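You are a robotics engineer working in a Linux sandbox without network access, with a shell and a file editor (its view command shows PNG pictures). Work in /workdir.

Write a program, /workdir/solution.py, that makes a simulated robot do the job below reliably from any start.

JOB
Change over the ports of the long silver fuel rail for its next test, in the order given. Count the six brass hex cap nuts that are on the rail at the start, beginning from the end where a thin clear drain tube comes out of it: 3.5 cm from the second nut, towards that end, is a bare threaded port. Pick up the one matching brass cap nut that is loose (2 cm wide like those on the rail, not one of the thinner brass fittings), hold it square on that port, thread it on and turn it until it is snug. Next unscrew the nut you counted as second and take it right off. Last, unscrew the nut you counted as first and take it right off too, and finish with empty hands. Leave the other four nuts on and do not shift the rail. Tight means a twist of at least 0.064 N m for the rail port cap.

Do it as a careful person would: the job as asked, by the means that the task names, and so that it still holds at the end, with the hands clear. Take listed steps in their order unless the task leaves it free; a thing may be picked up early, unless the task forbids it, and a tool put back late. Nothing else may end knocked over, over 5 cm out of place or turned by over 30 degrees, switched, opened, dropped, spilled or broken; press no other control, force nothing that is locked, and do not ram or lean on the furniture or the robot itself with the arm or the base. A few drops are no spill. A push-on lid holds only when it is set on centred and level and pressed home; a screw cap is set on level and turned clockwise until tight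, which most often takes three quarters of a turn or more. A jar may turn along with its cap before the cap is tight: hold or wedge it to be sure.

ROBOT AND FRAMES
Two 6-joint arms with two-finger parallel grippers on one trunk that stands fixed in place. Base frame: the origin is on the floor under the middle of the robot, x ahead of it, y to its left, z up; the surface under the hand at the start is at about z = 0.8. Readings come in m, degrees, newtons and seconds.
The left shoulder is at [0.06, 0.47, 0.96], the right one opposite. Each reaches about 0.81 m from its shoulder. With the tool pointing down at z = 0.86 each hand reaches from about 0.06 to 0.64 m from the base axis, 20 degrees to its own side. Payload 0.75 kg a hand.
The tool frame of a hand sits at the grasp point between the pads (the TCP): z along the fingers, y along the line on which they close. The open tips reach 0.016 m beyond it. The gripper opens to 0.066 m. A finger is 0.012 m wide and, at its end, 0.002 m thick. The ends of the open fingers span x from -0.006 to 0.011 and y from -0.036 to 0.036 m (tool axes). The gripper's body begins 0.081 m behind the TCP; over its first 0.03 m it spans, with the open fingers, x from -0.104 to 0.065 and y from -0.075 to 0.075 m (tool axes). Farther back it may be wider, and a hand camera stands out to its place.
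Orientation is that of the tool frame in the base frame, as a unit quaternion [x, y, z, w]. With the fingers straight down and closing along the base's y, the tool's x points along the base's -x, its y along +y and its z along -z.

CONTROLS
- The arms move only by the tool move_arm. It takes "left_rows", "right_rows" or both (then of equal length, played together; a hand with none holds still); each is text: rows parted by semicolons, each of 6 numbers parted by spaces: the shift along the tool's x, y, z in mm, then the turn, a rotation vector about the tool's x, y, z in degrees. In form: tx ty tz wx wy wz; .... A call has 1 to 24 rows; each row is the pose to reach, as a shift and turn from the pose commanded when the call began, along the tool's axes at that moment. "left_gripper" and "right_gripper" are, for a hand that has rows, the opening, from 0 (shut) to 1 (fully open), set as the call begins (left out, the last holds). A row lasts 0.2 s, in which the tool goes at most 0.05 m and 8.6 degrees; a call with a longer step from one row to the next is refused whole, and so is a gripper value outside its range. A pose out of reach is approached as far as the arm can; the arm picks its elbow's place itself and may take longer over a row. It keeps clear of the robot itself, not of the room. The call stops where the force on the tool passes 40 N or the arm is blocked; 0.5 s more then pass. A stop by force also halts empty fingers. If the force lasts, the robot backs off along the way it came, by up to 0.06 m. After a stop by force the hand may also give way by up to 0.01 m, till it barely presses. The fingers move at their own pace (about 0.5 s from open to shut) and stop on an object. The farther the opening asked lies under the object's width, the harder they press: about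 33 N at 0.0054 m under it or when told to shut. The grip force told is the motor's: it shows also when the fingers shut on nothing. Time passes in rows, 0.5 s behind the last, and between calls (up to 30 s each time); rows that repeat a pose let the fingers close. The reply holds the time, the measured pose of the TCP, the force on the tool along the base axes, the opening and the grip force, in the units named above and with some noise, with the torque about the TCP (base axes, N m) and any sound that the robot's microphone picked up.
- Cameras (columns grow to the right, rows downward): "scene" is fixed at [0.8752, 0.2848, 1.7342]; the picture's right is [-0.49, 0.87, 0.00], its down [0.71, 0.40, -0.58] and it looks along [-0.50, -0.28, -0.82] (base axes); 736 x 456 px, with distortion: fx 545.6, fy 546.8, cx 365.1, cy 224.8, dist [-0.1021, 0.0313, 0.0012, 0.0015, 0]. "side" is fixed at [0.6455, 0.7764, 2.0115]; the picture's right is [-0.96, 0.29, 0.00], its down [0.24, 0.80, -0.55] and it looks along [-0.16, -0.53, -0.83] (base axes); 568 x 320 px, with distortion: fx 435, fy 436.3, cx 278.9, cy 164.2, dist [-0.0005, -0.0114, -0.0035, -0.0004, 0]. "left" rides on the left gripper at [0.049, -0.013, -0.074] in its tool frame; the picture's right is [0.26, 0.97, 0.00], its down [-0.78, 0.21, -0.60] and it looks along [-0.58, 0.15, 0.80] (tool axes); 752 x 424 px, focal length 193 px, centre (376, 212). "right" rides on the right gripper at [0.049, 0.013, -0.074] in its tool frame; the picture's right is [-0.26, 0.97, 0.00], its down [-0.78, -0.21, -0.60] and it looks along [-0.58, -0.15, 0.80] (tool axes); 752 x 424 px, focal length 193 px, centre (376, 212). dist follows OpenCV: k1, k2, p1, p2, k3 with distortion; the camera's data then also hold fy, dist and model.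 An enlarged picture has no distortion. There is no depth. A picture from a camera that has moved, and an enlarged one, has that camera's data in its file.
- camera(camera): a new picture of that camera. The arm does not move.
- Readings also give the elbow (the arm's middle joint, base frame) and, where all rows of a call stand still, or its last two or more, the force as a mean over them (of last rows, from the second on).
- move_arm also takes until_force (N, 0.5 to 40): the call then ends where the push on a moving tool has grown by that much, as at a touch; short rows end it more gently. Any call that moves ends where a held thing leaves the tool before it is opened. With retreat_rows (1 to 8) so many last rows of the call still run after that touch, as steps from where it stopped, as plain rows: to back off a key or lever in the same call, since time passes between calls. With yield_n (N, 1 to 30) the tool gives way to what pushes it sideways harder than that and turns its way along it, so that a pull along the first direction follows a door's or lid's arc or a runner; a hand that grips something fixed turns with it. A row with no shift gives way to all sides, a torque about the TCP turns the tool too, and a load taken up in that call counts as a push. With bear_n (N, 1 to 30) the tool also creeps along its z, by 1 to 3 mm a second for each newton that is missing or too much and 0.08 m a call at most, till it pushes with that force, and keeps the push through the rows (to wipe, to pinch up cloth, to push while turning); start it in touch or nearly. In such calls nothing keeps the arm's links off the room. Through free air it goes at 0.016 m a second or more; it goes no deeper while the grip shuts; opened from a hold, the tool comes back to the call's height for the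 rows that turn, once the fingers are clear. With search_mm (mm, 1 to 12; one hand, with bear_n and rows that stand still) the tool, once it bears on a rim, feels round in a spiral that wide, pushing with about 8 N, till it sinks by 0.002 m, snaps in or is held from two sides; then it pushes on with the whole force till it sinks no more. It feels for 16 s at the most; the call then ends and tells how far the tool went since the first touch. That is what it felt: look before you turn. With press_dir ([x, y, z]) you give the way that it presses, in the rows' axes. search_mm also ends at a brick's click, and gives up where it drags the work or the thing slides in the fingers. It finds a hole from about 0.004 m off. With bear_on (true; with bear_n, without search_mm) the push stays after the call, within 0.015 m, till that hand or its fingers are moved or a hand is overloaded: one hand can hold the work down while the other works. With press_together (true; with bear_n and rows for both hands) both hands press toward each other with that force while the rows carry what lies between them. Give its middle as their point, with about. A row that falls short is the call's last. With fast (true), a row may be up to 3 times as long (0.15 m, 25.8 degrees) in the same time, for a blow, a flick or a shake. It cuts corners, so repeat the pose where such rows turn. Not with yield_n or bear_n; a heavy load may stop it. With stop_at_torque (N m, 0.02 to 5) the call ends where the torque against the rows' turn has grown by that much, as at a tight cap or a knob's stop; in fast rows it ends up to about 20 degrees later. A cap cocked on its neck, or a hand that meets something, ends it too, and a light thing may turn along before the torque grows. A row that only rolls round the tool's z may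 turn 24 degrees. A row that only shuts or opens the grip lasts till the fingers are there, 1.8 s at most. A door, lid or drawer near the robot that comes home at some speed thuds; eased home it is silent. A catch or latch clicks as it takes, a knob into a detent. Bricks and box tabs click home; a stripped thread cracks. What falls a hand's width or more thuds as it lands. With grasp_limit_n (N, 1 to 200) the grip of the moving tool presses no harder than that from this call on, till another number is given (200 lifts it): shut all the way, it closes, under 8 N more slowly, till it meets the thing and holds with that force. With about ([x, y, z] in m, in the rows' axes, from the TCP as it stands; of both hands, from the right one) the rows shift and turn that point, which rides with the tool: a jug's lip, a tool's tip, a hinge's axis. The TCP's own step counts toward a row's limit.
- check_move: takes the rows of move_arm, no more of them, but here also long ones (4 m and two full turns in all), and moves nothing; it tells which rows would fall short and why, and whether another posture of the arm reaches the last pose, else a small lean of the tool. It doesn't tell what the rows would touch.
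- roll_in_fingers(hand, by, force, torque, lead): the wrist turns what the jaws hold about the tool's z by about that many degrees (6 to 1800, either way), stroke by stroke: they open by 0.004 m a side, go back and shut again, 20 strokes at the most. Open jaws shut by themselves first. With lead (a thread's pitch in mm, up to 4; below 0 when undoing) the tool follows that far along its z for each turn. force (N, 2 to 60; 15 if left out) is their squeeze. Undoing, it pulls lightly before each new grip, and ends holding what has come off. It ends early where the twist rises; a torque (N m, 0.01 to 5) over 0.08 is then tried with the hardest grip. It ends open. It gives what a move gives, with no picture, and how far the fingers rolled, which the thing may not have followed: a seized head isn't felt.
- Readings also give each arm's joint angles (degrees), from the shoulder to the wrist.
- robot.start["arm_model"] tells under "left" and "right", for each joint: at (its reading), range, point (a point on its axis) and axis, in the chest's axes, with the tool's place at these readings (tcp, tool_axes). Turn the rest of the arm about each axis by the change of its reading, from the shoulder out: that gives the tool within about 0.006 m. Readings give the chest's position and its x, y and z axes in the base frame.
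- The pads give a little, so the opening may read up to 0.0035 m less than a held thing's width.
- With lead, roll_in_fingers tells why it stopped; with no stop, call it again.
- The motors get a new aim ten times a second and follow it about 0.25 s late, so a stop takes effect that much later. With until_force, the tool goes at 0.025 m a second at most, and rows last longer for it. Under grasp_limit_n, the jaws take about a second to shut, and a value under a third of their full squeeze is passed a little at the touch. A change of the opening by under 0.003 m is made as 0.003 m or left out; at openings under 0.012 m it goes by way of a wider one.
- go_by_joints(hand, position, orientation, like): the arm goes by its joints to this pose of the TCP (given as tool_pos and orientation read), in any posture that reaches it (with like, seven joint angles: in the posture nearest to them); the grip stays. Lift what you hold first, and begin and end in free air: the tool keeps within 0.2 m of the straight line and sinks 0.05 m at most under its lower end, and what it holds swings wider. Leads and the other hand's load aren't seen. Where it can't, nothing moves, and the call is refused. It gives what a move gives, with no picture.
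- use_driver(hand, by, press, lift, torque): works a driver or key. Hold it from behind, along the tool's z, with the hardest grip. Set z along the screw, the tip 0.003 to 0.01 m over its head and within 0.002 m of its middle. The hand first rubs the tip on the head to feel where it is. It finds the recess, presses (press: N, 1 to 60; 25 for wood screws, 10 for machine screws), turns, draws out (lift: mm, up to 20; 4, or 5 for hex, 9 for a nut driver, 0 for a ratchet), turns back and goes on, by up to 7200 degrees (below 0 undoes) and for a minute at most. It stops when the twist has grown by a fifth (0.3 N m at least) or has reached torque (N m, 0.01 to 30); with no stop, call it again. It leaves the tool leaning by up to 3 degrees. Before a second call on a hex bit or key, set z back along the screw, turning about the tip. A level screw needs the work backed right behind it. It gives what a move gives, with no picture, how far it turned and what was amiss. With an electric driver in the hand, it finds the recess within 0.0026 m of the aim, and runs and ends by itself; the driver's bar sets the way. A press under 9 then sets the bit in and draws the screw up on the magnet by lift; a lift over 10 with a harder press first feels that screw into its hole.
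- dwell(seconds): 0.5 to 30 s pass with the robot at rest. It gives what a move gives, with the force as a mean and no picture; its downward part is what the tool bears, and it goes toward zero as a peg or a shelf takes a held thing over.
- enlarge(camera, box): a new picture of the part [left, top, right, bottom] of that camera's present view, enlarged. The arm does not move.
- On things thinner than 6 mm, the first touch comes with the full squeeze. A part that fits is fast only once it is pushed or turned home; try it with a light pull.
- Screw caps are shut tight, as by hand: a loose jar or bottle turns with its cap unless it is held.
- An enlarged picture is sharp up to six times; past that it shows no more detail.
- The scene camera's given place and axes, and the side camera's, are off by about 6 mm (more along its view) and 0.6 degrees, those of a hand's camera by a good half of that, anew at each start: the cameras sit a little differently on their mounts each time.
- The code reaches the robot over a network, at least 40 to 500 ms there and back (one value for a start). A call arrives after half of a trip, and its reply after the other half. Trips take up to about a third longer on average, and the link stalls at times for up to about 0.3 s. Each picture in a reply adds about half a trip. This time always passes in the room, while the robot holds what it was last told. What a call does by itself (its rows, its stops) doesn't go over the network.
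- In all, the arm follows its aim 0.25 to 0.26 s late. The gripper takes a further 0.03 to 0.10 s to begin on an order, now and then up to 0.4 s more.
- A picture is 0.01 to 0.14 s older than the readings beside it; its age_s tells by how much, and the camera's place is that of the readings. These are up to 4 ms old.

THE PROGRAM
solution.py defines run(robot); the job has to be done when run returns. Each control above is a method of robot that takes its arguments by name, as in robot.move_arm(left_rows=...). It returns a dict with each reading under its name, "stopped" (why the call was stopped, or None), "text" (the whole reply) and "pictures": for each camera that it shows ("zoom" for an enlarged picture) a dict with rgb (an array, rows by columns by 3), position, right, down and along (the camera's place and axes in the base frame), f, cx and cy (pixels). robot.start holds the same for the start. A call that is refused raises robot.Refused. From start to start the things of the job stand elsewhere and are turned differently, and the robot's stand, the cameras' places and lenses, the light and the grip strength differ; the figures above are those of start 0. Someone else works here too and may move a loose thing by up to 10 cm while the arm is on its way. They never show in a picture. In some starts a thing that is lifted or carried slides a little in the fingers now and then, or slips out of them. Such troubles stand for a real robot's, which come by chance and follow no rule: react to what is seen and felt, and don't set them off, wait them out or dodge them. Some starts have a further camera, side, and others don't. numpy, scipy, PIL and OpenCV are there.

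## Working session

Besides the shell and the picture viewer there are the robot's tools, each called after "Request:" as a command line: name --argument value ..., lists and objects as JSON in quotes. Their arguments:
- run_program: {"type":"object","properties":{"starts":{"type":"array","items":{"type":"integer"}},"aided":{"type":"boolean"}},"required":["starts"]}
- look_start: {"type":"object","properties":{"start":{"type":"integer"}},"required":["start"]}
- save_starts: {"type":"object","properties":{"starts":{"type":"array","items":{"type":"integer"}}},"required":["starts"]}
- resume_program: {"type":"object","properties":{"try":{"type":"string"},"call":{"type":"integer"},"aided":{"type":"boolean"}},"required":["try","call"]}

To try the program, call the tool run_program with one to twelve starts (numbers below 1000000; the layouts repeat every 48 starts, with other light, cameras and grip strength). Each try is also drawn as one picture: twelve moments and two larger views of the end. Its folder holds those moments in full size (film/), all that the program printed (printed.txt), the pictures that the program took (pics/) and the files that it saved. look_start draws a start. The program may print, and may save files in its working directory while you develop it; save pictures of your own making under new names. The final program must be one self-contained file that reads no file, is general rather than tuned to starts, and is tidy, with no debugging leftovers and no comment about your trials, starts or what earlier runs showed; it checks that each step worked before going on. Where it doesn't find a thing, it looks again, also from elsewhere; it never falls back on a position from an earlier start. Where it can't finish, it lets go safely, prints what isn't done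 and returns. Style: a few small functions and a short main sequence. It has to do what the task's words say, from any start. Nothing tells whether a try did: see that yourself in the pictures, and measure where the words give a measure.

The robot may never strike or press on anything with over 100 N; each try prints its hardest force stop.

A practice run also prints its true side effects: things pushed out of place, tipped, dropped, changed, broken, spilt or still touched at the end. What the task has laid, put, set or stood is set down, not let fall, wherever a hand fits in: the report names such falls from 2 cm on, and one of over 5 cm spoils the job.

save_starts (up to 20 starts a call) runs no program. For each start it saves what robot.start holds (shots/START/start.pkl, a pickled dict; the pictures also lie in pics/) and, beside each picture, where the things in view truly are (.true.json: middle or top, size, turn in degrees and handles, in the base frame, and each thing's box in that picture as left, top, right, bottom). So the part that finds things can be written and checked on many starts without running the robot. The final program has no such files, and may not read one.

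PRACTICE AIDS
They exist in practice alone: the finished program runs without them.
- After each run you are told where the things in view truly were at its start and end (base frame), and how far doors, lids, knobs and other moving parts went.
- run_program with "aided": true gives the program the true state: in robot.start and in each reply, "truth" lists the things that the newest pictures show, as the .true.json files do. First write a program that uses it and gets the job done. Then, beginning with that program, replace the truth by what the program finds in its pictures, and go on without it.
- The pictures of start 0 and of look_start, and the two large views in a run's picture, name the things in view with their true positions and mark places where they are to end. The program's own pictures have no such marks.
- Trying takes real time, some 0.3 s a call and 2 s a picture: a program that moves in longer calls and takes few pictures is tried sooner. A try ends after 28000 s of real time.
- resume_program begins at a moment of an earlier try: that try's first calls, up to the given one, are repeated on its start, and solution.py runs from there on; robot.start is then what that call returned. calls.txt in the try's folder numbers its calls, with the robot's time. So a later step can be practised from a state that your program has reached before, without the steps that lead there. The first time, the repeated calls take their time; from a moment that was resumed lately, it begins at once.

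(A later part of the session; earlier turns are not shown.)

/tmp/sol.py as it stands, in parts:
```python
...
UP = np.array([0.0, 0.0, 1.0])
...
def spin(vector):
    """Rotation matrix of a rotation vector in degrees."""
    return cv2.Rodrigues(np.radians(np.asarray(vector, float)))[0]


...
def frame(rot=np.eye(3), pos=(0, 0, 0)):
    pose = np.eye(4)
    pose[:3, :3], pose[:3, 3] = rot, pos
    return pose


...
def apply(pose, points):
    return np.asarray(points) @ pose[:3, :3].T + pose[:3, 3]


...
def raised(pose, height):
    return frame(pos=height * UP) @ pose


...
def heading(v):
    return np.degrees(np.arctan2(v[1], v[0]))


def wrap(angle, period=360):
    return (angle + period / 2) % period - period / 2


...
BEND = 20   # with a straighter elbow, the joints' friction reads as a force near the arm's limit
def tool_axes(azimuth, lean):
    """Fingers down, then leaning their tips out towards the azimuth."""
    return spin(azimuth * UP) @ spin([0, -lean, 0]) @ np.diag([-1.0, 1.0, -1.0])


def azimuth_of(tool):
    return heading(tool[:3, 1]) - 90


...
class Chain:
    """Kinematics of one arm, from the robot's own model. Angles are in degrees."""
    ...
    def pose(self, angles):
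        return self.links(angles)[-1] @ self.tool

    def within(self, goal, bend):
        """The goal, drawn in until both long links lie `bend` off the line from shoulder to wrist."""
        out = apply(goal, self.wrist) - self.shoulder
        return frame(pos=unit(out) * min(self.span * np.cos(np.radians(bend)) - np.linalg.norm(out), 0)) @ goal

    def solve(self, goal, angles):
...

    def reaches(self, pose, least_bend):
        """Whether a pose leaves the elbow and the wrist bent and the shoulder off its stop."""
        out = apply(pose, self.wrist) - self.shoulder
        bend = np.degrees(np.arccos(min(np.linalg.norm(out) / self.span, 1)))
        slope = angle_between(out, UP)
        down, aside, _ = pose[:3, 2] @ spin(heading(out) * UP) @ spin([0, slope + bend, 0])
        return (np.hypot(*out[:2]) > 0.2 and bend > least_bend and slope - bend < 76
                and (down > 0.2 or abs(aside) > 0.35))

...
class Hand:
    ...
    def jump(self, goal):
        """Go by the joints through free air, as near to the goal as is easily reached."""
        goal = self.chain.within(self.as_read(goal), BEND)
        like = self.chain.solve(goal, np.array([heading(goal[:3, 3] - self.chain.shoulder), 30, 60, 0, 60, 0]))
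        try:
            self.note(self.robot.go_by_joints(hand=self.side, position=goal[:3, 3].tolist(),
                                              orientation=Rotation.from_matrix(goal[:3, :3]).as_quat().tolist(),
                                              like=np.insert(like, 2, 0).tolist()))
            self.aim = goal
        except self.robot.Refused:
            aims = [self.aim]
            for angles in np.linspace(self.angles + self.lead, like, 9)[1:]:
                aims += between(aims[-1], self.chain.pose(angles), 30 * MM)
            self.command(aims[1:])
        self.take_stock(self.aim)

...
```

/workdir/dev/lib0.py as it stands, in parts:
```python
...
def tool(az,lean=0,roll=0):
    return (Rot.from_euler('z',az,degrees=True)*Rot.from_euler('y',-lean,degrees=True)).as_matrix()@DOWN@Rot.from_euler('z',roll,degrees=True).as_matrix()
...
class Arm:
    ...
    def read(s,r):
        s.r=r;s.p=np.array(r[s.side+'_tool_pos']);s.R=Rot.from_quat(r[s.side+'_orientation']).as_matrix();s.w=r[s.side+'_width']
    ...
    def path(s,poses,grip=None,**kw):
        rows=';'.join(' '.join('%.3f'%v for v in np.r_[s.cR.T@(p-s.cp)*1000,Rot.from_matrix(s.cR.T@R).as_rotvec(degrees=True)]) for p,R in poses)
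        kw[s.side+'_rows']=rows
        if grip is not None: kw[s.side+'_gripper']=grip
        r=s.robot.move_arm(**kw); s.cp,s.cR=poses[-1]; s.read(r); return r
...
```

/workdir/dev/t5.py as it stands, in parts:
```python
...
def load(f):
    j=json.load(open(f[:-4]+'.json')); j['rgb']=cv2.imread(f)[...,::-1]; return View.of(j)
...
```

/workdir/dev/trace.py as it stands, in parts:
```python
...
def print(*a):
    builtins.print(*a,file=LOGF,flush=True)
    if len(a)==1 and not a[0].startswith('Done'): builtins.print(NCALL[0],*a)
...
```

```bash
cd /workdir; cat src/a_geom.py src/b_fit.py
```

```text
"""Change over the fuel rail's ports: cap the bare port, then take off the second and first nuts."""
from contextlib import suppress
from itertools import permutations, product

import cv2
import numpy as np
from scipy.spatial.transform import Rotation

MM = 0.001
UP = np.array([0.0, 0.0, 1.0])


class Unfinished(Exception):
    """A step could not be done."""


# ---------------------------------------------------------------- geometry

def unit(v):
    return v / np.linalg.norm(v, axis=-1, keepdims=True)


def spin(vector):
    """Rotation matrix of a rotation vector in degrees."""
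    return cv2.Rodrigues(np.radians(np.asarray(vector, float)))[0]


def turn_of(rot):
    """Rotation vector, in degrees, of a rotation matrix."""
    return Rotation.from_matrix(rot[:3, :3]).as_rotvec(degrees=True)


def swing(a, b):
    """The least rotation that takes direction a to direction b."""
    axis = np.cross(a, b)
    return spin(unit(axis + 1e-12) * np.degrees(np.arctan2(np.linalg.norm(axis), a @ b)))


def frame(rot=np.eye(3), pos=(0, 0, 0)):
    pose = np.eye(4)
    pose[:3, :3], pose[:3, 3] = rot, pos
    return pose


def inverse(pose):
    return np.linalg.inv(pose)


def apply(pose, points):
    return np.asarray(points) @ pose[:3, :3].T + pose[:3, 3]


def about(rot, point):
    return frame(rot, point - rot @ point)


def raised(pose, height):
    return frame(pos=height * UP) @ pose


def stands(pose):
    return bool(pose[2, 2] > 0.7)


def heading(v):
    return np.degrees(np.arctan2(v[1], v[0]))


def wrap(angle, period=360):
    return (angle + period / 2) % period - period / 2


def angle_between(a, b):
    return np.degrees(np.arccos(np.clip(unit(a) @ unit(b), -1, 1)))


class View:
    """A picture without distortion, and the pose of its camera."""

    def __init__(self, rgb, lens, pose):
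        self.rgb, self.lens, self.pose, self.eye = rgb, lens, pose, pose[:3, 3]

    @classmethod
    def of(cls, pic):
        lens = np.array([[pic["f"], 0, pic["cx"]], [0, pic.get("fy", pic["f"]), pic["cy"]], [0, 0, 1]])
        rgb = np.ascontiguousarray(pic["rgb"], np.uint8)
        if pic.get("dist") is not None:
            rgb = cv2.undistort(rgb, lens, np.array(pic["dist"], float))
        axes = spin(turn_of(np.array([pic["right"], pic["down"], pic["along"]]).T))
        return cls(rgb, lens, frame(axes, pic["position"]))

    def moved(self, motion):
        return View(self.rgb, self.lens, motion @ self.pose)

    def pixels(self, points):
        p = apply(inverse(self.pose), points) @ self.lens.T
        return p[..., :2] / np.maximum(p[..., 2:], 1e-6)

    def rays(self, pixels):
        p = np.insert(np.asarray(pixels, float), 2, 1, axis=-1)
        return unit(p @ inverse(self.lens).T @ self.pose[:3, :3].T)

    def at_height(self, pixels, z):
        ray = self.rays(pixels)
        return self.eye + ray * (z - self.eye[2]) / np.minimum(ray[..., 2:], -1e-3)

    def aimed(self, point, half, grain):
        """The view turned to a point: `half` m to each side, `grain` m to the pixel."""
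        n = int(half / grain)
        f = np.linalg.norm(point - self.eye) / grain
        lens = np.array([[f, 0, n], [0, f, n], [0, 0, 1]])
        rot = swing(self.pose[:3, 2], point - self.eye) @ self.pose[:3, :3]
        soft = cv2.GaussianBlur(self.rgb, (0, 0), max(0.3, 0.4 * self.lens[0, 0] / f))
        warp = lens @ rot.T @ self.pose[:3, :3] @ inverse(self.lens)
        rgb = cv2.warpPerspective(soft, warp, (2 * n + 1, 2 * n + 1), borderMode=cv2.BORDER_REPLICATE)
        return View(rgb, lens, frame(rot, self.eye))


# ---------------------------------------------------------------- shapes (mm) and their fitting
# An edge is an array of rows: a point on it and the edge's direction there.

def ring(radius, z, n):
    a = np.arange(n) * 2 * np.pi / n
    return np.c_[radius * np.cos(a), radius * np.sin(a), np.full(n, z), -np.sin(a), np.cos(a), 0 * a]


def line(a, b, n):
    step = np.subtract(b, a)
    return np.c_[a + step * (np.arange(n)[:, None] + 0.5) / n, np.tile(unit(step), (n, 1))]


def outline(eye, low, high, n):
    """Both outlines of a cone between two (radius, z) circles."""
    slope = (high[0] - low[0]) / (high[1] - low[1])
    side = np.arccos(np.clip((low[0] + slope * (eye[2] - low[1])) / np.hypot(*eye[:2]), -1, 1))
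    return np.vstack([line(*[[r * np.cos(a), r * np.sin(a), z] for r, z in (low, high)], n)
                      for a in np.arctan2(eye[1], eye[0]) + np.array([-side, side])])


def in_profile(p, heights, radii):
    return np.hypot(p[..., 0], p[..., 1]) < np.interp(p[..., 2] + 0.1, heights, radii, 0, 0) - 0.15


class Nut:
    """Hex cap nut; the origin is under its middle, and x points out of a flat."""
    middle = np.array([0, 0, 12]) * MM
    yaws = range(0, 60, 10)
    flats = np.array([spin(60 * k * UP)[0] for k in range(6)])
    fallen = [spin(yaw * UP) @ spin([0, tipped, 0]) for tipped, yaw in product((90, 116), range(0, 360, 20))]

    @staticmethod
    def edges(eye):
        flat = [line([8.5, 4.9, 1], [8.5, 4.9, 12.1], 14)]
        flat += [line([8.5, y, corner], [8.5, 0, centre], 6)
                 for y in (-4.9, 4.9) for corner, centre in ((1, 0.25), (12.1, 12.85))]
        flats = [np.vstack(flat) @ np.kron(np.eye(2), spin(60 * k * UP)) for k in range(6)]
        return np.vstack(flats + [
            ring(2.1, 22, 24), ring(4.05, 21.5, 36), ring(4.05, 18.9, 36), ring(5.6, 18.5, 48),
            ring(7.95, 13.1, 48), ring(6.8, 0, 48), outline(eye, (4.05, 18.9), (4.05, 21.5), 3),
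            outline(eye, (7.95, 13.1), (7.25, 16.1), 3), outline(eye, (7.25, 16.1), (5.6, 18.5), 3)])

    @staticmethod
    def inside(p):
        return ((p @ Nut.flats.T).max(-1) < 8.4) & in_profile(
            p, [0, 1, 12.1, 13.1, 16.1, 18.5, 18.9, 21.5, 22], [8.5, 9.8, 9.8, 7.95, 7.25, 5.6, 4.05, 4.05, 2.1])


class Port:
    """Bare threaded port; the origin is where a seated nut has its own."""
    middle = np.array([0, 0, 4]) * MM
    yaws = [0]

    @staticmethod
    def edges(eye):
        return np.vstack([ring(3.42, 9.7, 36), ring(5.83, 9.7, 48), ring(6.54, -4.6, 48),
                          ring(9.48, -5.2, 60), outline(eye, (6.54, -4.6), (6.54, 8.85), 16)])

    @staticmethod
    def inside(p):
        return in_profile(p, [-13, -5.2, -4.6, 8.85, 9.7], [10.5, 9.48, 6.54, 6.54, 5.83])


class Fingers:
    """The two fingertips at a given opening, in the tool frame."""
    middle = np.array([3, 0, 8]) * MM
    yaws = [0]

    def __init__(self, width):
        self.half = width / MM / 2

    def edges(self, eye):
        y = self.half
        one = np.vstack([line([8.7, y, 16], [-1.15, y, 15.85], 16),
                         line([-1.15, y, 15.85], [-10.1, y + 2.4, -9.15], 24),
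                         line([8.7, y + 1.65, 16], [12.6, y + 10.5, -4], 24)])
        return np.vstack([one, one * [1, -1, 1, 1, -1, 1]])

    def inside(self, p):
        x, y, back = p[..., 0], np.abs(p[..., 1]) - self.half, 16 - p[..., 2]
        return ((back > 0.2) & (x > -0.9 - 0.358 * back) & (x < 8.5 + 0.195 * back)
                & (y > 0.2 + 0.096 * back) & (y < 1.4 + 0.443 * back))


def seen_edges(view, shape, pose, screens=()):
    """The shape's edges that neither it nor the screens, (shape, pose) pairs, hide."""
    edges = shape.edges(apply(inverse(pose), view.eye) / MM)
    points = apply(pose, edges[:, :3] * MM)
    sight = points[:, None] + unit(view.eye - points)[:, None] * np.geomspace(0.5, 50, 30)[:, None] * MM
    clear = np.ones(len(edges), bool)
    for solid, place in [(shape, pose), *screens]:
        clear &= ~solid.inside(apply(inverse(place), sight) / MM).any(1)
    return edges[clear]


def drawn(view, edges, pose):
    """Pixels of edge points, and the edges' normals in the picture."""
    at = view.pixels(apply(pose, edges[:, :3] * MM))
    along = view.pixels(apply(pose, (edges[:, :3] + 0.01 * edges[:, 3:]) * MM)) - at
    return at, unit(along[:, ::-1] * [1, -1] + 1e-12)


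def sample(image, at):
    return cv2.remap(image, at.astype(np.float32), None, cv2.INTER_LINEAR)


def peaks(image, floor=-1):
    """Pixels of the local maxima above a floor, the highest first."""
    found = np.argwhere((image == cv2.dilate(image, np.ones((7, 7)))) & (image > floor))
    return found[np.argsort(-image[tuple(found.T)]), ::-1]


def edge_field(rgb, blur):
    """Per pixel: the gradient's doubled direction (two numbers, 1 long on a clear edge) and strength."""
    soft = cv2.GaussianBlur(np.sqrt(rgb.astype(np.float32)), (0, 0), blur)
    gx, gy = cv2.Sobel(soft, -1, 1, 0), cv2.Sobel(soft, -1, 0, 1)
    power = (gx * gx + gy * gy).sum(2)
    scale = power + max(1.0, 3 * np.percentile(power, 40))
    return np.dstack([(gx * gx - gy * gy).sum(2) / scale, (2 * gx * gy).sum(2) / scale, np.sqrt(power)])


def doubled(normals):
    return np.c_[normals[:, 0] ** 2 - normals[:, 1] ** 2, 2 * normals.prod(1)]


def rough_poses(view, shape, guess, reach, screens, size):
    """The poses within reach of the guess whose edges agree best with the picture."""
    grain, middle = 0.3 * MM, apply(guess, shape.middle)
    near = view.aimed(middle, size + reach, grain)
    field = cv2.GaussianBlur(edge_field(near.rgb, 0.7)[..., :2], (0, 0), 0.9)
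    n, centre = int(size / grain), near.lens[0, 2]
    away = unit(middle - view.eye)
    found = []
    for yaw in shape.yaws:
        turned = guess @ frame(spin(yaw * UP))
        edges = seen_edges(near, shape, turned, screens if reach < 6 * MM else ())
        for depth in np.linspace(-reach, reach, 1 + 2 * int(reach / (4 * MM) + 1)):
            pose = frame(pos=depth * away) @ turned
            at, normals = drawn(near, edges, pose)
            at = np.clip(np.rint(at - centre + n).astype(int), 0, 2 * n)
            pattern = np.zeros((2 * n + 1, 2 * n + 1, 2), np.float32)
            np.add.at(pattern, (at[:, 1], at[:, 0]), doubled(normals))
            agreement = cv2.matchTemplate(field, pattern, cv2.TM_CCORR) / max(len(edges), 1)
            for x, y in peaks(agreement)[:3]:
                there = view.eye + near.rays([x + n, y + n]) * (np.linalg.norm(middle - view.eye) + depth)
                found.append((agreement[y, x], frame(pos=there - middle) @ turned))
    return [pose for _, pose in sorted(found, key=lambda item: -item[0])[:12 if shape is Port else 6]]


def refined(view, field, shape, pose, screens, give):
    """Pull the shape's edges onto the picture's; returns the agreement (up to 1) and the pose."""
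    start = pose
    per_mm = view.lens[0, 0] * MM / np.linalg.norm(apply(pose, shape.middle) - view.eye)
    stiffness = np.array([0.02] * 3 + [1 / give] * 2 + [0.02 if shape is Nut else 1 / give])
    for count, span in enumerate([0.9, 0.8, 0.6, 0.5, 0.4, 0.3, 0.25, 0.2, 0.2, 0.2]):
        if count % 4 == 0:
            edges = seen_edges(view, shape, pose, screens)
        if len(edges) < 30:
            return 0.0, pose
        span = max(span * per_mm, 1.5)
        at, normals = drawn(view, edges, pose)
        steps = np.linspace(-span, span, 31)
        got = sample(field, at[:, None] + normals[:, None] * steps[:, None])
        match = np.maximum((got[..., :2] * doubled(normals)[:, None]).sum(2), 0) ** 2
        best = (match * np.sqrt(got[..., 2]) * np.exp(-0.4 * (steps / span) ** 2)).argmax(1)
        trust = match[np.arange(len(best)), best] * (best % 30 > 0)

        def nudged(d):
            return pose @ frame(pos=d[:3] * MM) @ about(spin(d[3:]), shape.middle)

        slope = np.array([((view.pixels(apply(nudged(d), edges[:, :3] * MM)) - at) * normals).sum(1)
                          for d in 0.01 * np.eye(6)]).T / 0.01
        drift, move = np.r_[0, 0, 0, turn_of(inverse(start) @ pose)], np.zeros(6)
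        for _ in range(4):
            weight = np.sqrt(trust / (1 + (3 * (steps[best] - slope @ move) / span) ** 2))
            move = np.linalg.lstsq(np.vstack([slope * weight[:, None], np.diag(stiffness)]),
                                   np.r_[steps[best] * weight, -stiffness * drift], rcond=None)[0]
        pose = nudged(move)
    at, normals = drawn(view, edges, pose)
    return float((sample(field, at[None])[0, :, :2] * doubled(normals)).sum(1).mean()), pose


def best_of(fits):
    return max(fits, key=lambda f: f[0])


def fit(view, shape, guess, reach, screens=(), give=5.0, size=17 * MM):
    """Find a shape within `reach` m and some `give` degrees of a guess: (agreement, pose)."""
    field = edge_field(view.rgb, 1.0)
    fits = [refined(view, field, shape, pose, screens, give)
            for pose in [guess, *rough_poses(view, shape, guess, reach, screens, size)]]
    return best_of([(0.0, guess)] + [f for f in fits if np.linalg.norm((f[1] - guess)[:3, 3]) < 2.5 * reach])
```

```bash
cd /workdir; cat src/d_rail.py src/e_find.py
```

```text
# ---------------------------------------------------------------- the rail, and how to get at it

TABLE = 0.8
NUTS = np.array([0, 181.7, 330.2, 366.3, 443.3, 479.5])   # mm along the rail, away from the drain end
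PORT = NUTS[1] - 35
SEAT = 68                                                 # mm from the table up to a seated nut
THREAD = 710                                              # degrees from seated to free, about
ABOVE = 24 * MM
LEANS = (0, 10, 20, 25, 30, 35, 40, 45, 50, 55)


def brass_spots(view):
    """Pixels of small patches that are yellower than their surroundings, the clearest first."""
    light = np.log(view.rgb + np.float32(25))
    tint = np.clip(128 + 100 * (light - light[..., 2:]), 0, 255)
    red, green, _ = cv2.split(cv2.GaussianBlur(tint - cv2.medianBlur(tint.astype(np.uint8), 31), (0, 0), 1.6))
    return peaks(np.minimum(red, 2 * green) - 2 * np.maximum(green - red, 0), 10)[:40]


def nut_row(view, nuts):
    """The rail's frame from the spacing of its nuts in a view, or None."""
    spots = view.at_height(brass_spots(view), TABLE + (SEAT + 16) * MM)
    best, found = 0.73 * len(nuts), None
    for a, b in permutations(spots, 2):
        for first, last in product(nuts[:-4], nuts[-4:]):
            if abs(np.linalg.norm(b - a) / MM / (last - first) - 1) < 0.05:
                row = a + (b - a) * (np.array(nuts)[:, None] - first) / (last - first)
                count = np.exp(-(np.linalg.norm(row[:, None] - spots, axis=2).min(1) / (8 * MM)) ** 2).sum()
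                if count > best:
                    origin = row[-5] - unit(b - a) * nuts[-5] * MM
                    best, found = count, frame(spin(heading(b - a) * UP), [*origin[:2], TABLE])
    return found


class Rail:
    """The rail on its holder. Its frame is on the table under the first nut, with x along the rail."""
    # Room that the hands keep out of (mm): x from, x to, y from, y to, height.
    ROOM = np.array([[-150, 575, -20, 20, 62], [-150, -50, -26, 44, 74], [-210, -45, 0, 330, 62],
                     [-20, 460, -78, 0, 45], [130, 325, -190, -20, 68], [124, 188, -192, -126, 96],
                     [237, 301, -192, -126, 96], [255, 285, -209, -180, 62]])

    def __init__(self, pose):
        self.pose, self.nuts = pose, set(NUTS)
        self.turned = dict.fromkeys([PORT, *NUTS], 0.0)   # degrees anticlockwise, so far

    def seat(self, along):
        return self.pose @ frame(pos=np.array([along, 0, SEAT]) * MM)

    def move(self, along, nut):
        """Shift the frame so that a seat lies where its nut was seen."""
        self.pose = frame(pos=(nut - self.seat(along))[:3, 3]) @ self.pose

    def hides(self, point, eye):
        """Whether the line of sight to a point runs through a nut on the rail."""
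        tops = apply(self.pose, np.array([[along, 0, SEAT + 16] for along in NUTS]) * MM)
        return np.linalg.norm(np.cross(tops - point, unit(eye - point)), axis=1).min() < 9 * MM

    def touches(self, points, spare=None):
        """Whether any of the points is in the rail's room, leaving out the nut at `spare`."""
        p = apply(inverse(self.pose), points)[:, None] / MM
        boxed = (p[..., :2] > self.ROOM[:, [0, 2]]).all(2) & (p < self.ROOM[:, [1, 3, 4]]).all(2)
        others = [[along, 0, SEAT] for along in (PORT, *NUTS) if along != spare]
        return (boxed.any() or in_profile(p - [-36, 0, SEAT], [-10, 13], [9, 9]).any()
                or in_profile(p - others, [-10, 13.5, 15, 19, 23.5], [11, 11, 9, 7.5, 5]).any())


def gripper_hull():
    """Points on the half-open fingers and on the gripper's body, in the tool frame."""
    back, x, y, side = np.reshape(np.meshgrid(np.arange(0, 73, 3), np.linspace(0, 1, 4),
                                              np.linspace(0, 1, 4), [-1, 1]), (4, -1))
    fingers = np.c_[-1.2 - 0.36 * back + x * (9.9 + 0.55 * back),
                    side * (8.5 + 0.1 * back + y * (OPEN / MM / 2 - 6.8 + 0.35 * back)), 16 - back]
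    body = list(product(np.linspace(-104, 25, 9), np.linspace(-75, 75, 11), [-81, -111]))
    camera = [[x, y, z] for x, z in ((40, -75), (53, -67), (65, -81), (55, -97)) for y in (-25, -8, 8, 25)]
    return np.vstack([fingers, body, camera]) * MM


HULL = gripper_hull()


def grasp(nut, azimuth, lean):
    """The pose of a tool that holds a nut's hexagon between its fingertips, leaning from the nut's axis."""
    upright = frame(swing(UP, nut[:3, 2]), nut[:3, 3])
    height, pad = 7 + 6.2 * np.sin(np.radians(lean)) * nut[2, 2], PAD + [lean / 30 * MM, 0, 0]
    return upright @ frame(tool_axes(azimuth, lean), height * MM * UP) @ frame(pos=-pad)


def across_flats(nut, azimuth):
    """The nearest azimuth at which the fingers face two flats, or the sides of a nut that lies."""
    square, period = (heading(nut[:3, 0]) + 30, 60) if stands(nut) else (heading(nut[:3, 2]), 180)
    return azimuth - wrap(azimuth - square, period)


def can_hold(hand, rail, pose, spare=None, bend=BEND):
    return (all(hand.chain.reaches(hand.as_read(raised(pose, height)), bend) for height in (0, ABOVE))
            and pose[2, 2] < 0 and not rail.touches(apply(pose, HULL), spare))


def free_arc(hand, rail, along, lean, bend):
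    """The ends of the longest run of azimuths from which a hand can hold a nut on the rail."""
    nut, runs = rail.seat(along), [[]]
    for azimuth in heading(nut[:3, 3] - hand.chain.shoulder) + np.arange(-66, 67, 3):
        if can_hold(hand, rail, grasp(nut, azimuth, lean), along, bend):
            runs[-1].append(azimuth)
        else:
            runs.append([])
    run = max(runs, key=len) or [0]
    return run[0], run[-1]


def stances(hands, rail, along):
    """The hands, leans and arcs for turning a nut on the rail; long strokes with little lean come first."""
    for bend in (BEND, BEND - 3, BEND - 10):
        found = [(hand, lean, free_arc(hand, rail, along, lean, bend)) for hand in hands for lean in LEANS]
        found = [stance for stance in found if np.ptp(stance[2]) > 25]
        if found:
            return sorted(found, key=lambda s: s[1] - np.interp(np.ptp(s[2]), [0, 66, 120, 126], [0, 130, 135, 150]))
    raise Unfinished("no hand can turn the nut where the rail stands")

# ---------------------------------------------------------------- finding things

FIXED = ("scene", "side")


def clear_for(hand, hands):
    """Send every other hand home."""
    for other in hands:
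        if other is not hand and np.linalg.norm((other.pose - other.home)[:3, 3]) > 0.05:
            other.travel(other.home)


def picture(robot, camera):
    return View.of(robot.camera(camera=camera)["pictures"][camera])


def overviews(hands):
    """Fresh views of the bench: from the fixed cameras, then from the hands held out over it."""
    robot = hands[0].robot
    clear_for(None, hands)
    for camera in FIXED:
        if camera in robot.start["pictures"]:
            yield camera, picture(robot, camera)
    for (ahead, aside, lean), hand in product([(0.3, 0.08, 0), (0.45, 0.15, 30), (0.45, 0.4, 10)], hands):
        clear_for(hand, hands)
        hand.grip(FULL_OPEN)
        hand.travel(frame(tool_axes(0, lean), [ahead, np.copysign(aside, hand.home[1, 3]), TRAVEL + 0.06]))
        yield hand.side, picture(robot, hand.side)


def find_rail(hands):
    for _, view in overviews(hands):
        for roll in (0, 2, -2, 4, -4):
            pose = nut_row(view.moved(about(spin([roll, 0, 0]), view.eye)), NUTS)
            if pose is not None:
                return Rail(pose)
    raise Unfinished("the rail was not found")


def registered(view, rail):
    """The motion that brings a view's rail onto the known one."""
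    seen = nut_row(view, sorted(rail.nuts))
    return rail.pose @ inverse(seen) if seen is not None and np.abs(seen - rail.pose).max() < 0.1 else frame()


def find_cap(hands, rail):
    """The pose of the cap nut that stands loose on the table, or else lies there."""
    port, others = rail.seat(PORT)[:3, 3], []
    for camera, view in overviews(hands):
        shift = registered(view, rail)
        view = view.moved(shift)
        spots = [p for p in view.at_height(brass_spots(view), TABLE + 13 * MM) if not rail.hides(p, view.eye)
                 and any(np.linalg.norm(p - hand.chain.shoulder) < 0.72 for hand in hands)]
        for place in sorted(spots, key=lambda p: np.linalg.norm(p - port))[:8]:
            zoom = enlarged(hands[0].robot, camera, view, place, 30 * MM).moved(shift)
            score, nut = resting_nut(zoom, place, np.eye(3))
            if score > (0.43 if camera in FIXED else 0.5):
                return nut
            others.append((zoom, place))
    for zoom, place in others:
        score, nut = best_of(resting_nut(zoom, place, axes) for axes in Nut.fallen)
        if score > 0.6:
            return nut
    raise Unfinished("the loose cap nut was not found")


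def resting_nut(view, place, axes):
    """How well a nut that rests with these axes near a place on the table agrees with a view, and its pose."""
    height, give = (TABLE + 12 * MM, 1) if stands(axes) else (TABLE + 8.5 * MM, 8)
    score, nut = fit(view, Nut, frame(axes, np.r_[place[:2], height] - axes @ Nut.middle), 12 * MM, give=give)
    middle = apply(nut, Nut.middle)
    return score, frame(pos=view.at_height(view.pixels(middle), height) - middle) @ nut


def hover(hand, nut, azimuth, lean):
    """Go high over a nut, to where the camera sees it past the fingers."""
    pose = grasp(nut, azimuth, max(lean, 15)) @ frame(pos=[-25 * MM, 0, 0])
    hand.travel(pose @ frame(pos=(TRAVEL - pose[2, 3]) / pose[2, 2] * UP))


def spot(hand, guess):
    """From high above, find the nut nearest to a guess."""
    middle = apply(guess, Nut.middle)
    view = hand.look(middle, 65 * MM).aimed(middle, 65 * MM, 2 * MM)
    offsets = view.at_height(brass_spots(view), middle[2]) - middle
    for offset in sorted(offsets, key=np.linalg.norm)[:3]:
        with suppress(Unfinished):
            return hand.level(hand.see(frame(pos=offset) @ guess, 14 * MM))
    raise Unfinished(f"the {hand.side} hand does not see the nut")


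def sight_rail(hand, rail, along):
    """Move the rail's frame to where this hand sees one of its nuts. The port and the second nut
    lie close together, so each is told from the other by the side on which it has a neighbour;
    this also notes which of the two are bare."""
    nut = spot(hand, rail.seat(along))
    if along == NUTS[0]:
        return rail.move(along, nut)
    twin = PORT + NUTS[1] - along
    for (seen, other), shape in product([(along, twin), (twin, along)], (Nut, Port)):
        with suppress(Unfinished):
            hand.see(frame(pos=(nut - rail.seat(seen))[:3, 3]) @ rail.seat(other), 9 * MM, shape)
            rail.nuts = rail.nuts - {other} | {seen, other if shape is Nut else seen}
            return rail.move(seen, nut)
    raise Unfinished("the port and the second nut were not told apart")


def free_places(robot, rail, near):
    """Places of bare mat, the roomy and near ones first."""
    view = picture(robot, "scene")
    view = view.moved(registered(view, rail))
    grain, steps = 3 * MM, np.arange(-130, 131)
    grid = np.dstack([*np.meshgrid(steps, steps), 0 * np.outer(steps, steps)]) * grain + [*near[:2], TABLE]
    light = cv2.GaussianBlur(np.log(sample(view.rgb, view.pixels(grid)).min(2) + np.float32(10)), (0, 0), 1)
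    bare = (light > np.percentile(light, 85) - 0.45) & (cv2.morphologyEx(light, cv2.MORPH_GRADIENT, None) < 0.1)
    room = cv2.distanceTransform(np.pad(bare, 1).astype(np.uint8), cv2.DIST_L2, 5)[1:-1:5, 1:-1:5] * grain
    places, room = grid[::5, ::5][room > 30 * MM], room[room > 30 * MM]
    return places[np.argsort(np.linalg.norm(places - near, axis=1) - 6 * np.minimum(room, 55 * MM))]
```

```bash
cd /workdir; cat src/f_job.py; cat dev/trace.py
```

```text
# ---------------------------------------------------------------- carrying a nut

def line_up(hand, nut, azimuth, lean, height=0.0):
    """By sight, bring the open fingers round a nut, or that high above it. Returns the nut's pose."""
    for slack in np.linspace(1, 2.5, 8):
        nut = hand.see(nut, 7 * MM)
        goal = raised(grasp(nut, azimuth, lean), height)
        miss = (goal - hand.pose)[:3, 3] @ spin(azimuth * UP) / MM
        askew = np.linalg.norm(turn_of(goal @ inverse(hand.pose)))
        if np.all(np.abs(np.r_[miss, askew]) < slack * np.array([1.5, 1.3, 1.8, 1.8])):
            return nut
        hand.go(goal)
    raise Unfinished("the fingers could not be lined up with the nut")


def way_in(hand, rail, nut, lean):
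    """An azimuth from which a hand can take a nut off the table, or None."""
    azimuths = across_flats(nut, heading(nut[:3, 3] - hand.chain.shoulder) + np.array([0, -60, 60]))
    return next((azimuth for azimuth in azimuths if can_hold(hand, rail, grasp(nut, azimuth, lean))), None)


def pick_up(hand, nut, azimuth, lean):
    hand.grip(OPEN)
    hover(hand, nut, azimuth, lean)
    nut = spot(hand, nut)
    azimuth = across_flats(nut, azimuth)
    hand.go(raised(grasp(nut, azimuth, lean), 80 * MM))
    nut = hand.level(hand.see(nut, 12 * MM))
    for height in (ABOVE, 0):
        azimuth = across_flats(nut, azimuth)
        hand.go(raised(grasp(nut, azimuth, lean), height), 8 * MM)
        nut = line_up(hand, nut, azimuth, lean, height)
    hand.grip(0, 30)
    hand.held = inverse(hand.pose) @ nut
    hand.shift(30 * MM * UP)
    hand.see_held()


def lower(hand, goal):
    """Let a held nut down towards a goal, and on until the table bears it."""
    hand.go(raised(goal, 12 * MM), 8 * MM)
    hand.tare()
    for _ in range(16):
        hand.shift(-3 * MM * UP, 2 * MM)
        if hand.strain()[2] < -6 * MM:
            break
    hand.shift(-hand.strain() - 2 * MM * UP)


def set_down(hand, rail, near):
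    """Stand the held nut on bare mat, as near to a point as may be."""
    goals = (hand.standing(place, heading(place - hand.chain.shoulder) + aside)
             for place, aside in product(free_places(hand.robot, rail, near), (0, 35, -35)))
    goal = next((goal for goal in goals if can_hold(hand, rail, goal)), None)
    if goal is None:
        raise Unfinished("there is no free place for the nut")
    place = (goal @ hand.held)[:3, 3]
    hand.travel(goal)
    hand.go(raised(goal, 30 * MM))
    with suppress(Unfinished):
        hand.see_held()
    if hand.held is None:
        raise Unfinished("the nut slipped out on its way to the table")
    lower(hand, hand.standing(place, azimuth_of(goal)))
    nut = hand.pose @ hand.held
    hand.let_go()
    return hand.see(about(swing(nut[:3, 2], UP), nut[:3, 3]) @ nut, 10 * MM)


def fetch_cap(hands, rail):
    """Take the loose cap with a hand and lean that also suit the port. Where none can, or where the cap
    has fallen over, first stand it nearer to such a hand. Returns the stance for the port."""
    suited = sorted(stances(hands, rail, PORT), key=lambda s: s[1] - min(np.ptp(s[2]), 50))
    cap = find_cap(hands, rail)
    for _ in range(3):
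        leans = (25, 10, 0, 40) if stands(cap) else angle_between(cap[:3, 2], UP) + np.array([-34, -20, 0, 25])
        for hand, lean, arc in suited * stands(cap) + [(hand, lean, None) for lean in leans for hand in hands]:
            azimuth = way_in(hand, rail, cap, lean)
            if azimuth is not None:
                clear_for(hand, hands)
                pick_up(hand, cap, azimuth, lean)
                if arc:
                    return hand, lean, arc
                cap = set_down(hand, rail, (cap + suited[0][0].home)[:3, 3] / 2)
                break
    raise Unfinished("no hand can bring the cap nut to the port")


def ease_on(hand, port, azimuth):
    """By sight and light touch, work the held cap down over the port."""
    touches = 0
    for _ in range(60):
        view = hand.look((apply(port, Port.middle) + apply(hand.pose @ hand.held, Nut.middle)) / 2, 34 * MM)
        cap = hand.see_held(view)
        port = hand.see(port, 4 * MM, Port, [(Nut, cap)], 0.3, view)
        *miss, height = (cap - port)[:3, 3] / MM
        if height < 4.5 and np.hypot(*miss) < 2:
            return
        if angle_between(cap[:3, 2], UP) > 4:
            hand.shift(max(16 - height, 0) * MM * UP)
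            hand.go(hand.standing(port[:3, 3] + 18 * MM * UP, azimuth))
        elif height > 10.5:
            hand.tare()
            hand.shift(-np.r_[miss, np.clip(height - (8.5 if np.hypot(*miss) < 0.8 else 11.5), 0, 3)] * MM)
        elif height > 8.5:
            touches += 1
            stray = spin(137 * touches * UP)[0, :2] * min(0.06 * touches, 0.8)
            hand.shift(np.r_[stray - miss, -2 - hand.strain()[2] / MM] * MM)
        else:
            hand.shift(-np.r_[miss, 4 + hand.strain()[2] / MM] * MM)
    raise Unfinished("the cap nut did not go onto the port")


def place_cap(hands, rail):
    hand, lean, arc = fetch_cap(hands, rail)
    azimuth = np.mean(arc)
    hover(hand, rail.seat(NUTS[1]), azimuth, lean)
    hand.see_held()
    sight_rail(hand, rail, NUTS[1])
    port = rail.seat(PORT)
    hand.go(hand.standing(port[:3, 3] + 45 * MM * UP, azimuth))
    port = hand.level(hand.see(port, 12 * MM, Port, [(Nut, hand.see_held())], 3))
    hand.go(hand.standing(port[:3, 3] + 21 * MM * UP, azimuth), 8 * MM)
    ease_on(hand, port, azimuth)
    hand.let_go()
    rail.nuts.add(PORT)
    rail.turned[PORT] = 0.0


# ---------------------------------------------------------------- turning a nut

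class Wrench:
    """A hand that swings about the axis of a nut on the rail. A leaning hand's readings stray along
    the swing, so it first goes over the arc and notes where the nut appears from each side."""

    def __init__(self, hands, rail, along):
        hand, lean, arc = stances(hands, rail, along)[0]
        clear_for(hand, hands)
        hand.grip(OPEN)
        hover(hand, rail.seat(along), np.mean(arc), lean)
        sight_rail(hand, rail, along)
        self.hand, self.lean, self.arc = stances([hand], rail, along)[0]
        self.rail, self.along = rail, along
        self.marks, self.track = np.linspace(*self.arc, 2 + int(np.ptp(self.arc) * min(self.lean, 30) / 1200)), []
        hand.go(raised(grasp(rail.seat(along), np.mean(self.arc), self.lean), ABOVE + 10 * MM))
        self.nut = hand.level(hand.see(rail.seat(along), 12 * MM))
        for mark in self.marks:
            hand.follow([raised(grasp(self.nut, a, self.lean), ABOVE) for a in self.sweep(mark)])
            self.nut = hand.see(self.nut, 12 * MM)
            self.track.append(self.nut)
        line_up(hand, self.nut, self.arc[1], self.lean, ABOVE)
        hand.go(self.pose_at(self.arc[1]), 8 * MM)

    def azimuth(self):
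        return np.mean(self.arc) + wrap(azimuth_of(self.hand.pose) - np.mean(self.arc))

    def sweep(self, azimuth):
        return np.linspace(self.azimuth(), azimuth, int(abs(azimuth - self.azimuth()) / 7) + 2)[1:]

    def nut_at(self, azimuth):
        k = min(np.interp(azimuth, self.marks, range(len(self.marks))), len(self.marks) - 1.001)
        return blend(*self.track[int(k):int(k) + 2], k % 1)

    def pose_at(self, azimuth):
        return grasp(self.nut_at(azimuth), azimuth, self.lean)

    def count(self, nut, expected):
        """Note a new sight of the nut; returns how far it has turned, given about how far to expect."""
        turned = expected + wrap(heading(nut[:3, 0]) - heading(self.nut[:3, 0]) - expected, 60)
        self.nut = nut
        self.rail.turned[self.along] += turned
        return turned

    def take_hold(self, way, force):
        """Open, swing back against the way of turning, and grip two flats."""
        back = self.arc[way < 0]
        start = across_flats(self.nut, back + 28 * way)
        if np.ptp(self.arc) - abs(start - back) < 20:
            start = back
        self.hand.grip(OPEN)
        self.hand.follow([self.pose_at(a) for a in self.sweep(start)])
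        guess = frame(self.nut[:3, :3], self.nut_at(start)[:3, 3])
        self.count(line_up(self.hand, guess, start, self.lean), 0)
        self.track = frame(pos=(self.nut - guess)[:3, 3]) @ self.track
        self.hand.tare()
        self.hand.grip(0, force)
        if not self.hand.holds():
            raise Unfinished("the fingers missed the nut")

    def turn(self, by, push=0.0):
        """Swing the gripping hand by up to that many degrees; returns how far the nut stayed behind."""
        hand, start, before = self.hand, self.azimuth(), self.hand.pose
        held = inverse(self.pose_at(start)) @ frame(pos=-hand.strain() - push * UP) @ before
        hand.follow([self.pose_at(a) @ held for a in self.sweep(np.clip(start + by, *self.arc))])
        if np.linalg.norm(hand.strain() + push * UP / 2) > 2 * MM:
            hand.relax()
        swung = self.azimuth() - start
        return np.sign(by) * (swung - self.count(hand.see(hand.pose @ inverse(before) @ self.nut, 5 * MM), swung))

    def lift_off(self):
        """By sight, ease the gripped nut up its port; put it back if it holds on or slides in the fingers.
        Returns whether it is off."""
        hand, risen = self.hand, np.zeros(3)
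        hand.held = gripped = inverse(hand.pose) @ self.nut
        for _ in range(10):
            hand.shift(np.r_[-risen[:2], 6 * MM - hand.strain()[2]], 2 * MM)
            risen = (hand.see_held() - self.nut)[:3, 3]
            if risen[2] > 9.5 * MM:
                hand.shift(25 * MM * UP, 5 * MM)
                return True
            if risen[2] < 1 * MM or (hand.held - gripped)[2, 3] > 2 * MM:
                break
        hand.held = None
        hand.shift(-risen - hand.strain())
        return False


def tighten(hands, rail):
    """Turn the cap clockwise until it stays behind and pries the fingers apart, at about 0.2 N m.
    Returns whether it ran down its thread before that."""
    wrench = Wrench(hands, rail, PORT)
    for _ in range(40):
        wrench.take_hold(-1, 20)
        lag, width = 0, wrench.hand.width
        for _ in range(7):
            lag += wrench.turn(-max(rail.turned[PORT] + THREAD - 100, 21), 3 * MM)
            if lag > 8 and wrench.hand.width > width + 0.6 * MM:
                wrench.hand.let_go()
                print(f"The cap nut came tight after {-rail.turned[PORT]:.0f} degrees.")
                return -rail.turned[PORT] > 0.6 * THREAD
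            width = min(width, wrench.hand.width)
            if wrench.azimuth() < wrench.arc[0] + 5:
                break
    return False


def take_off(hands, rail, along):
    """Turn a nut anticlockwise until it can be lifted off its port."""
    if along not in rail.nuts:
        return
    wrench = Wrench(hands, rail, along)
    for _ in range(50):
        wrench.take_hold(1, 28)
        lag = wrench.turn(180)
        if rail.turned[along] > THREAD and wrench.lift_off():
            return rail.nuts.remove(along)
    raise Unfinished("the nut did not come off")


# ---------------------------------------------------------------- the job

def empty_hands(hands, rail):
    """Set down a loose nut that a hand carries, and let go of one that is on the rail."""
    for hand in hands:
        if hand.held is not None and hand.holds():
            set_down(hand, rail, hand.pose[:3, 3])
        elif hand.width < OPEN - 2 * MM:
            hand.let_go()


def cap_port(hands, rail):
    """Set the cap on the port and tighten it. If it binds early or finds no thread, it comes off again."""
    if PORT not in rail.nuts:
        place_cap(hands, rail)
    if not tighten(hands, rail):
        rail.turned[PORT] = THREAD
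        take_off(hands, rail, PORT)
        raise Unfinished("the cap nut did not run home on its thread")


def persist(step, hands, rail, *more):
    """Do a step, beginning it anew with empty hands a few times if it fails."""
    for left in reversed(range(5)):
        try:
            empty_hands(hands, rail)
            return step(hands, rail, *more)
        except (Unfinished, hands[0].robot.Refused) as trouble:
            print(f"{step.__name__}: {trouble}")
            if not left:
                raise


def run(robot):
    steps = [("cap the bare port tightly", cap_port), ("take off the second nut", take_off, NUTS[1]),
             ("take off the first nut", take_off, NUTS[0]), ("empty the hands", empty_hands)]
    hands, rail = [], None
    try:
        hands = [Hand(robot, side) for side in ("left", "right")]
        rail = find_rail(hands)
        for _, step, *more in list(steps):
            persist(step, hands, rail, *more)
            print(f"Done: {steps.pop(0)[0]}.")
    except (Unfinished, robot.Refused) as trouble:
        print(f"Not done: {', '.join(step[0] for step in steps)} ({trouble}).")
        with suppress(Unfinished, robot.Refused):
            empty_hands(hands, rail)
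    with suppress(robot.Refused):
        clear_for(None, hands)


# ======== development tracing (not part of the final program)
import pickle,time,functools
np.set_printoptions(precision=1,suppress=True,linewidth=200)
def extra(r):
    return [l for l in r['text'].split('\n') if l and not l.startswith(('left_','right_','chest','time_s')) and 'joints allow' not in l]
def ps(P):
    return '%s tilt %s yaw %.1f'%(P[:3,3]*1000,np.degrees(P[:2,2]),wrap(heading(P[:3,0]),60))
NCALL=[0]
class Counted:
    def __init__(s,robot): s.r=robot;s.Refused=robot.Refused;s.start=robot.start
    def __getattr__(s,n):
        f=getattr(s.r,n)
        def g(**k):
            NCALL[0]+=1;r=f(**k);s.last=r;return r
        return g
_fit=fit
def fit(view,shape,guess,reach,screens=(),give=5.0,size=17*MM):
    q,P=_fit(view,shape,guess,reach,screens,give,size)
    name=getattr(shape,'__name__','Fingers')
    im=view.rgb[...,::-1].copy();e=seen_edges(view,shape,P,screens)
    if len(e):
        for p in drawn(view,e,P)[0]: cv2.circle(im,tuple(int(np.clip(round(x),-9999,9999)) for x in p),1,(0,255,0),-1)
    cv2.imwrite('ov%04d.jpg'%NCALL[0],im,[cv2.IMWRITE_JPEG_QUALITY,70])
    tool=''
    if screens:
        T=inverse(screens[0][1])@P;tool='tool %s ax %s'%(T[:3,3]*1000,np.degrees(np.arcsin(T[:2,2])))
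    print('%4d   fit %s %.2f'%(NCALL[0],name,q),ps(P),'d',(P-guess)[:3,3]*1000,tool)
    return q,P
_note=Hand.note
def note(h,r):
    _note(h,r);k=h.side
    if hasattr(h,'angles'):
        print('%4d %s t%.0f'%(NCALL[0],k[0],r['time_s']),h.pose[:3,3]*1000,'az %.0f'%(heading(h.pose[:3,1])-90),'strain',h.strain()*1000,'F',r[k+'_ft_force'],'Tz',r[k+'_torque'][2],'w %.1f'%(h.width*1000),r[k+'_grasp_force'],r['stopped'] or '',extra(r) or '')
        if JOINTS:
            m=h.chain.solve(h.as_read(h.pose),h.angles)
            print('       J meant',np.round(h.angles-getattr(h,'_a',h.angles),2).tolist(),'got',np.round(m-getattr(h,'_m',m),2).tolist(),'lead',np.round(h.lead,2).tolist(),'lag',np.round(h.angles+h.lead-m,2).tolist());h._a=h.angles;h._m=m
JOINTS=False
Hand.note=note
def traced(f):
    @functools.wraps(f)
    def g(*a,**k):
        print('>>',f.__qualname__,[round(float(x),3) for x in a if isinstance(x,(int,float))]);r=f(*a,**k)
        if f.__name__=='stances': print('<< STANCE',[(x[0].side,x[1],np.round(x[2])) for x in r[:2]])
        return r
    return g
for _n in 'stances find_cap spot sight_rail line_up lower pick_up place_cap ease_on tighten take_off set_down'.split():
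    if _n in globals(): globals()[_n]=traced(globals()[_n])
Wrench.take_hold=traced(Wrench.take_hold)
_turn=Wrench.turn
def turn(w,by,push=0.0):
    w0=w.hand.width;r=_turn(w,by,push);print('TURN',round(w.rail.turned[w.along]),round(r,1),round((w.hand.width-w0)/MM,1));return r
Wrench.turn=turn
_run=run
import builtins
LOGF=open('log.txt','w')
def print(*a):
    builtins.print(*a,file=LOGF,flush=True)
    if len(a)==1 and not a[0].startswith('Done'): builtins.print(NCALL[0],*a)
def run(robot):
    t=time.time()
    try: _run(Counted(robot));robot.camera(camera='scene')
    except Exception:
        import traceback;tb=traceback.format_exc();print('CRASH',tb);builtins.print('CRASH',tb.strip().split('\n')[-1])
    finally: builtins.print('REAL %.0f s'%(time.time()-t))
```

```bash
cd /workdir; cat dev/ed.py; head -20 dev/t5.py; python3 - <<'E'
import re
p='src/c_hand.py';s=open(p).read()
old="""        like = self.chain.solve(goal, np.array([heading(goal[:3, 3] - self.chain.shoulder), 30, 60, 0, 60, 0]))
"""
new="""        like = self.chain.posture(goal)
"""
assert old in s
s=s.replace(old,new)
old="""    def reaches(self, pose, least_bend):"""
new='''    def posture(self, goal):
        """The joint angles for a goal with the elbow up and the forearm rolled least."""
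        out = heading(apply(goal, self.wrist) - self.shoulder)
        return self.solve(goal, np.array([-out, 10, 90, 0, 70, wrap(azimuth_of(goal) - out)]))

    def reaches(self, pose, least_bend):'''
s=s.replace(old,new)
open(p,'w').write(s)
E
cat > dev/t7.py <<'E'
from t5 import *
import pickle
for st,side in ((10,'left'),(10,'right'),(3,'left'),(3,'right')):
    s=pickle.load(open('shots/%d/start.pkl'%st,'rb'))
    c=Chain(s,side)
    rng=np.random.default_rng(0);bad=0;N=0;ex=[];A=[]
    for i in range(900):
        h=rng.uniform(-85,25)*(1 if side=='left' else -1);r=rng.uniform(.3,.72);lean=rng.choice([0,10,20,30,40,45,50,55]);az=h+rng.uniform(-65,65)
        g0=frame(tool_axes(az,lean),c.shoulder*[1,1,0]+spin(h*UP)[:,0]*r+[0,0,rng.choice([.83,.89])])
        if not c.reaches(g0,BEND): continue
        for g in (c.within(g0@frame(pos=[-.025,0,(1-g0[2,3])/g0[2,2]]),BEND), c.within(raised(g0,1-g0[2,3]),BEND)):
            N+=1
            a=c.posture(g);A.append(a)
            if abs(c.pose(a)-g).max()>1e-3 or abs(a[3])>110 or abs(a[0]+h)>60: bad+=1;ex.append((round(h),round(r,2),lean,round(az-h),a,round(abs(c.pose(a)-g).max(),3)))
    print(st,side,bad,N,np.min(A,0),np.max(A,0))
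    for e in ex[:5]: print('  ',*e)
print(c.range.tolist())
E
cat src/[a-f]_*.py > /tmp/sol.py; python3 dev/t7.py
```

```text
def sub(f,a,b,n=1):
    s=open(f).read(); assert s.count(a)>=1,(f,a); open(f,'w').write(s.replace(a,b) if n==0 else s.replace(a,b,n))
def block(f,a,b,new):
    s=open(f).read(); i=s.index(a); j=s.index(b,i+1) if b else len(s); open(f,'w').write(s[:i]+new+s[j:])
import sys,json,glob,time; sys.path.insert(0,'/tmp')
from sol import *
np.set_printoptions(precision=1,suppress=True)
def load(f):
    j=json.load(open(f[:-4]+'.json')); j['rgb']=cv2.imread(f)[...,::-1]; return View.of(j)
if __name__=='__main__':
  for f in sorted(glob.glob('runs/020_*/pics/0[1-3]*_[lr]*t.png')):
    v=load(f);out=[]
    for roll in (0,2,-2,4,-4,6,-6):
        w=View(v.rgb,v.lens,about(spin([roll,0,0]),v.eye)@v.pose)
        p=nut_row(w,NUTS)
        if p is not None: out.append((roll,(p[:2,3]*1000).round().tolist(),round(heading(p[:3,0]),1)))
    print(f[9:],len(brass_spots(v)),out[:3])
10 left 24 1226 [ -89.2  -50.2   51.2  -71.3   21.2 -128.3] [161.1  43.8 152.3  70.2 104.6 134.1]
   11 0.32 45 -45 [ -71.8  -18.9  129.2   42.9   86.3 -115.4] 0.0
   0 0.43 55 47 [ 60.1  -0.2 114.9 -51.3  89.1 119.9] 0.0
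   -5 0.42 55 47 [ 67.4  -1.3 116.2 -50.5  90.3 121.2] 0.0
   -29 0.31 45 50 [ 90.3 -16.1 126.8 -41.1  89.6 119.5] 0.0
   -72 0.33 55 -43 [   9.1  -17.5  133.    52.    87.5 -119.7] 0.0
10 right 622 1224 [-175.  -104.    51.2  -69.3   14.5 -175. ] [175.   43.8 156.  175.  126.  175. ]
   82 0.35 0 19 [ 81.4 -13.1 117.7   3.3  68.2 175. ] 1.977
   82 0.35 0 19 [ 80.1 -16.  120.2   3.   69.2 175. ] 1.976
   70 0.6 50 -25 [ -92.6 -104.   109.7  143.9  119.8   10. ] 0.273
   70 0.6 50 -25 [ 78.   24.6  80.8 -42.5  37.5  58.2] 0.0
   22 0.44 45 -21 [ 43.3 -20.4 130.5 -44.4  42.7  68.4] 0.0
3 left 24 1226 [ -89.2  -50.2   51.1  -71.2   21.2 -128.3] [161.1  43.8 152.3  70.2 104.6 134.1]
   11 0.32 45 -45 [ -71.8  -18.9  129.2   42.9   86.3 -115.4] 0.0
   0 0.43 55 47 [ 60.1  -0.2 114.9 -51.3  89.2 120. ] 0.0
   -5 0.42 55 47 [ 67.4  -1.3 116.2 -50.5  90.3 121.2] 0.0
   -29 0.31 45 50 [ 90.4 -16.1 126.8 -41.1  89.6 119.5] 0.0
   -72 0.33 55 -43 [   9.1  -17.5  132.9   52.    87.5 -119.7] 0.0
3 right 622 1224 [-175.  -104.    51.2  -69.3   14.6 -175. ] [175.   43.8 155.9 175.  126.  175. ]
   82 0.35 0 19 [ 81.5 -13.1 117.7   3.3  68.2 175. ] 1.978
   82 0.35 0 19 [ 80.1 -16.  120.2   3.   69.2 175. ] 1.976
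   70 0.6 50 -25 [ -92.6 -104.   109.8  143.9  119.8   10. ] 0.274
   70 0.6 50 -25 [ 78.   24.6  80.7 -42.5  37.5  58.2] 0.0
   22 0.44 45 -21 [ 43.3 -20.4 130.5 -44.4  42.7  68.4] 0.0
[[-175.0, 175.0], [-104.0, 70.0], [15.227928877043482, 178.0], [-175.0, 175.0], [-105.0, 126.0], [-175.0, 175.0]]
```

```bash
cd /workdir; cat > /tmp/t.py <<'E'
import sys; sys.path.insert(0,'dev')
from t5 import *
import pickle
s=pickle.load(open('shots/10/start.pkl','rb'))
for side in ('left','right'):
    c=Chain(s,side);print(side,c.rest,'\n',np.round(c.axes,2).tolist(),c.axes[5]@c.tool[:3,2],heading(apply(c.tool,c.wrist)-c.shoulder),azimuth_of(c.tool))
E
python3 /tmp/t.py
```

```text
left [ 61.2  23.8  51.6   0.1 105.4  61.1] 
 [[0.0, 0.0, -1.0], [0.88, 0.48, 0.0], [0.88, 0.48, 0.0], [-0.47, 0.85, -0.25], [0.88, 0.48, -0.0], [0.01, -0.01, 1.0]] -0.9999997495990472 -61.17842573511399 -0.07982173367294365
right [51.1 12.7 77.   0.1 91.  51. ] 
 [[0.0, 0.0, 1.0], [-0.78, 0.63, 0.0], [-0.78, 0.63, 0.0], [0.63, 0.78, 0.01], [-0.78, 0.63, 0.0], [-0.01, -0.01, -1.0]] 0.9999996707167373 51.14399576417062 0.1508635673802985
```

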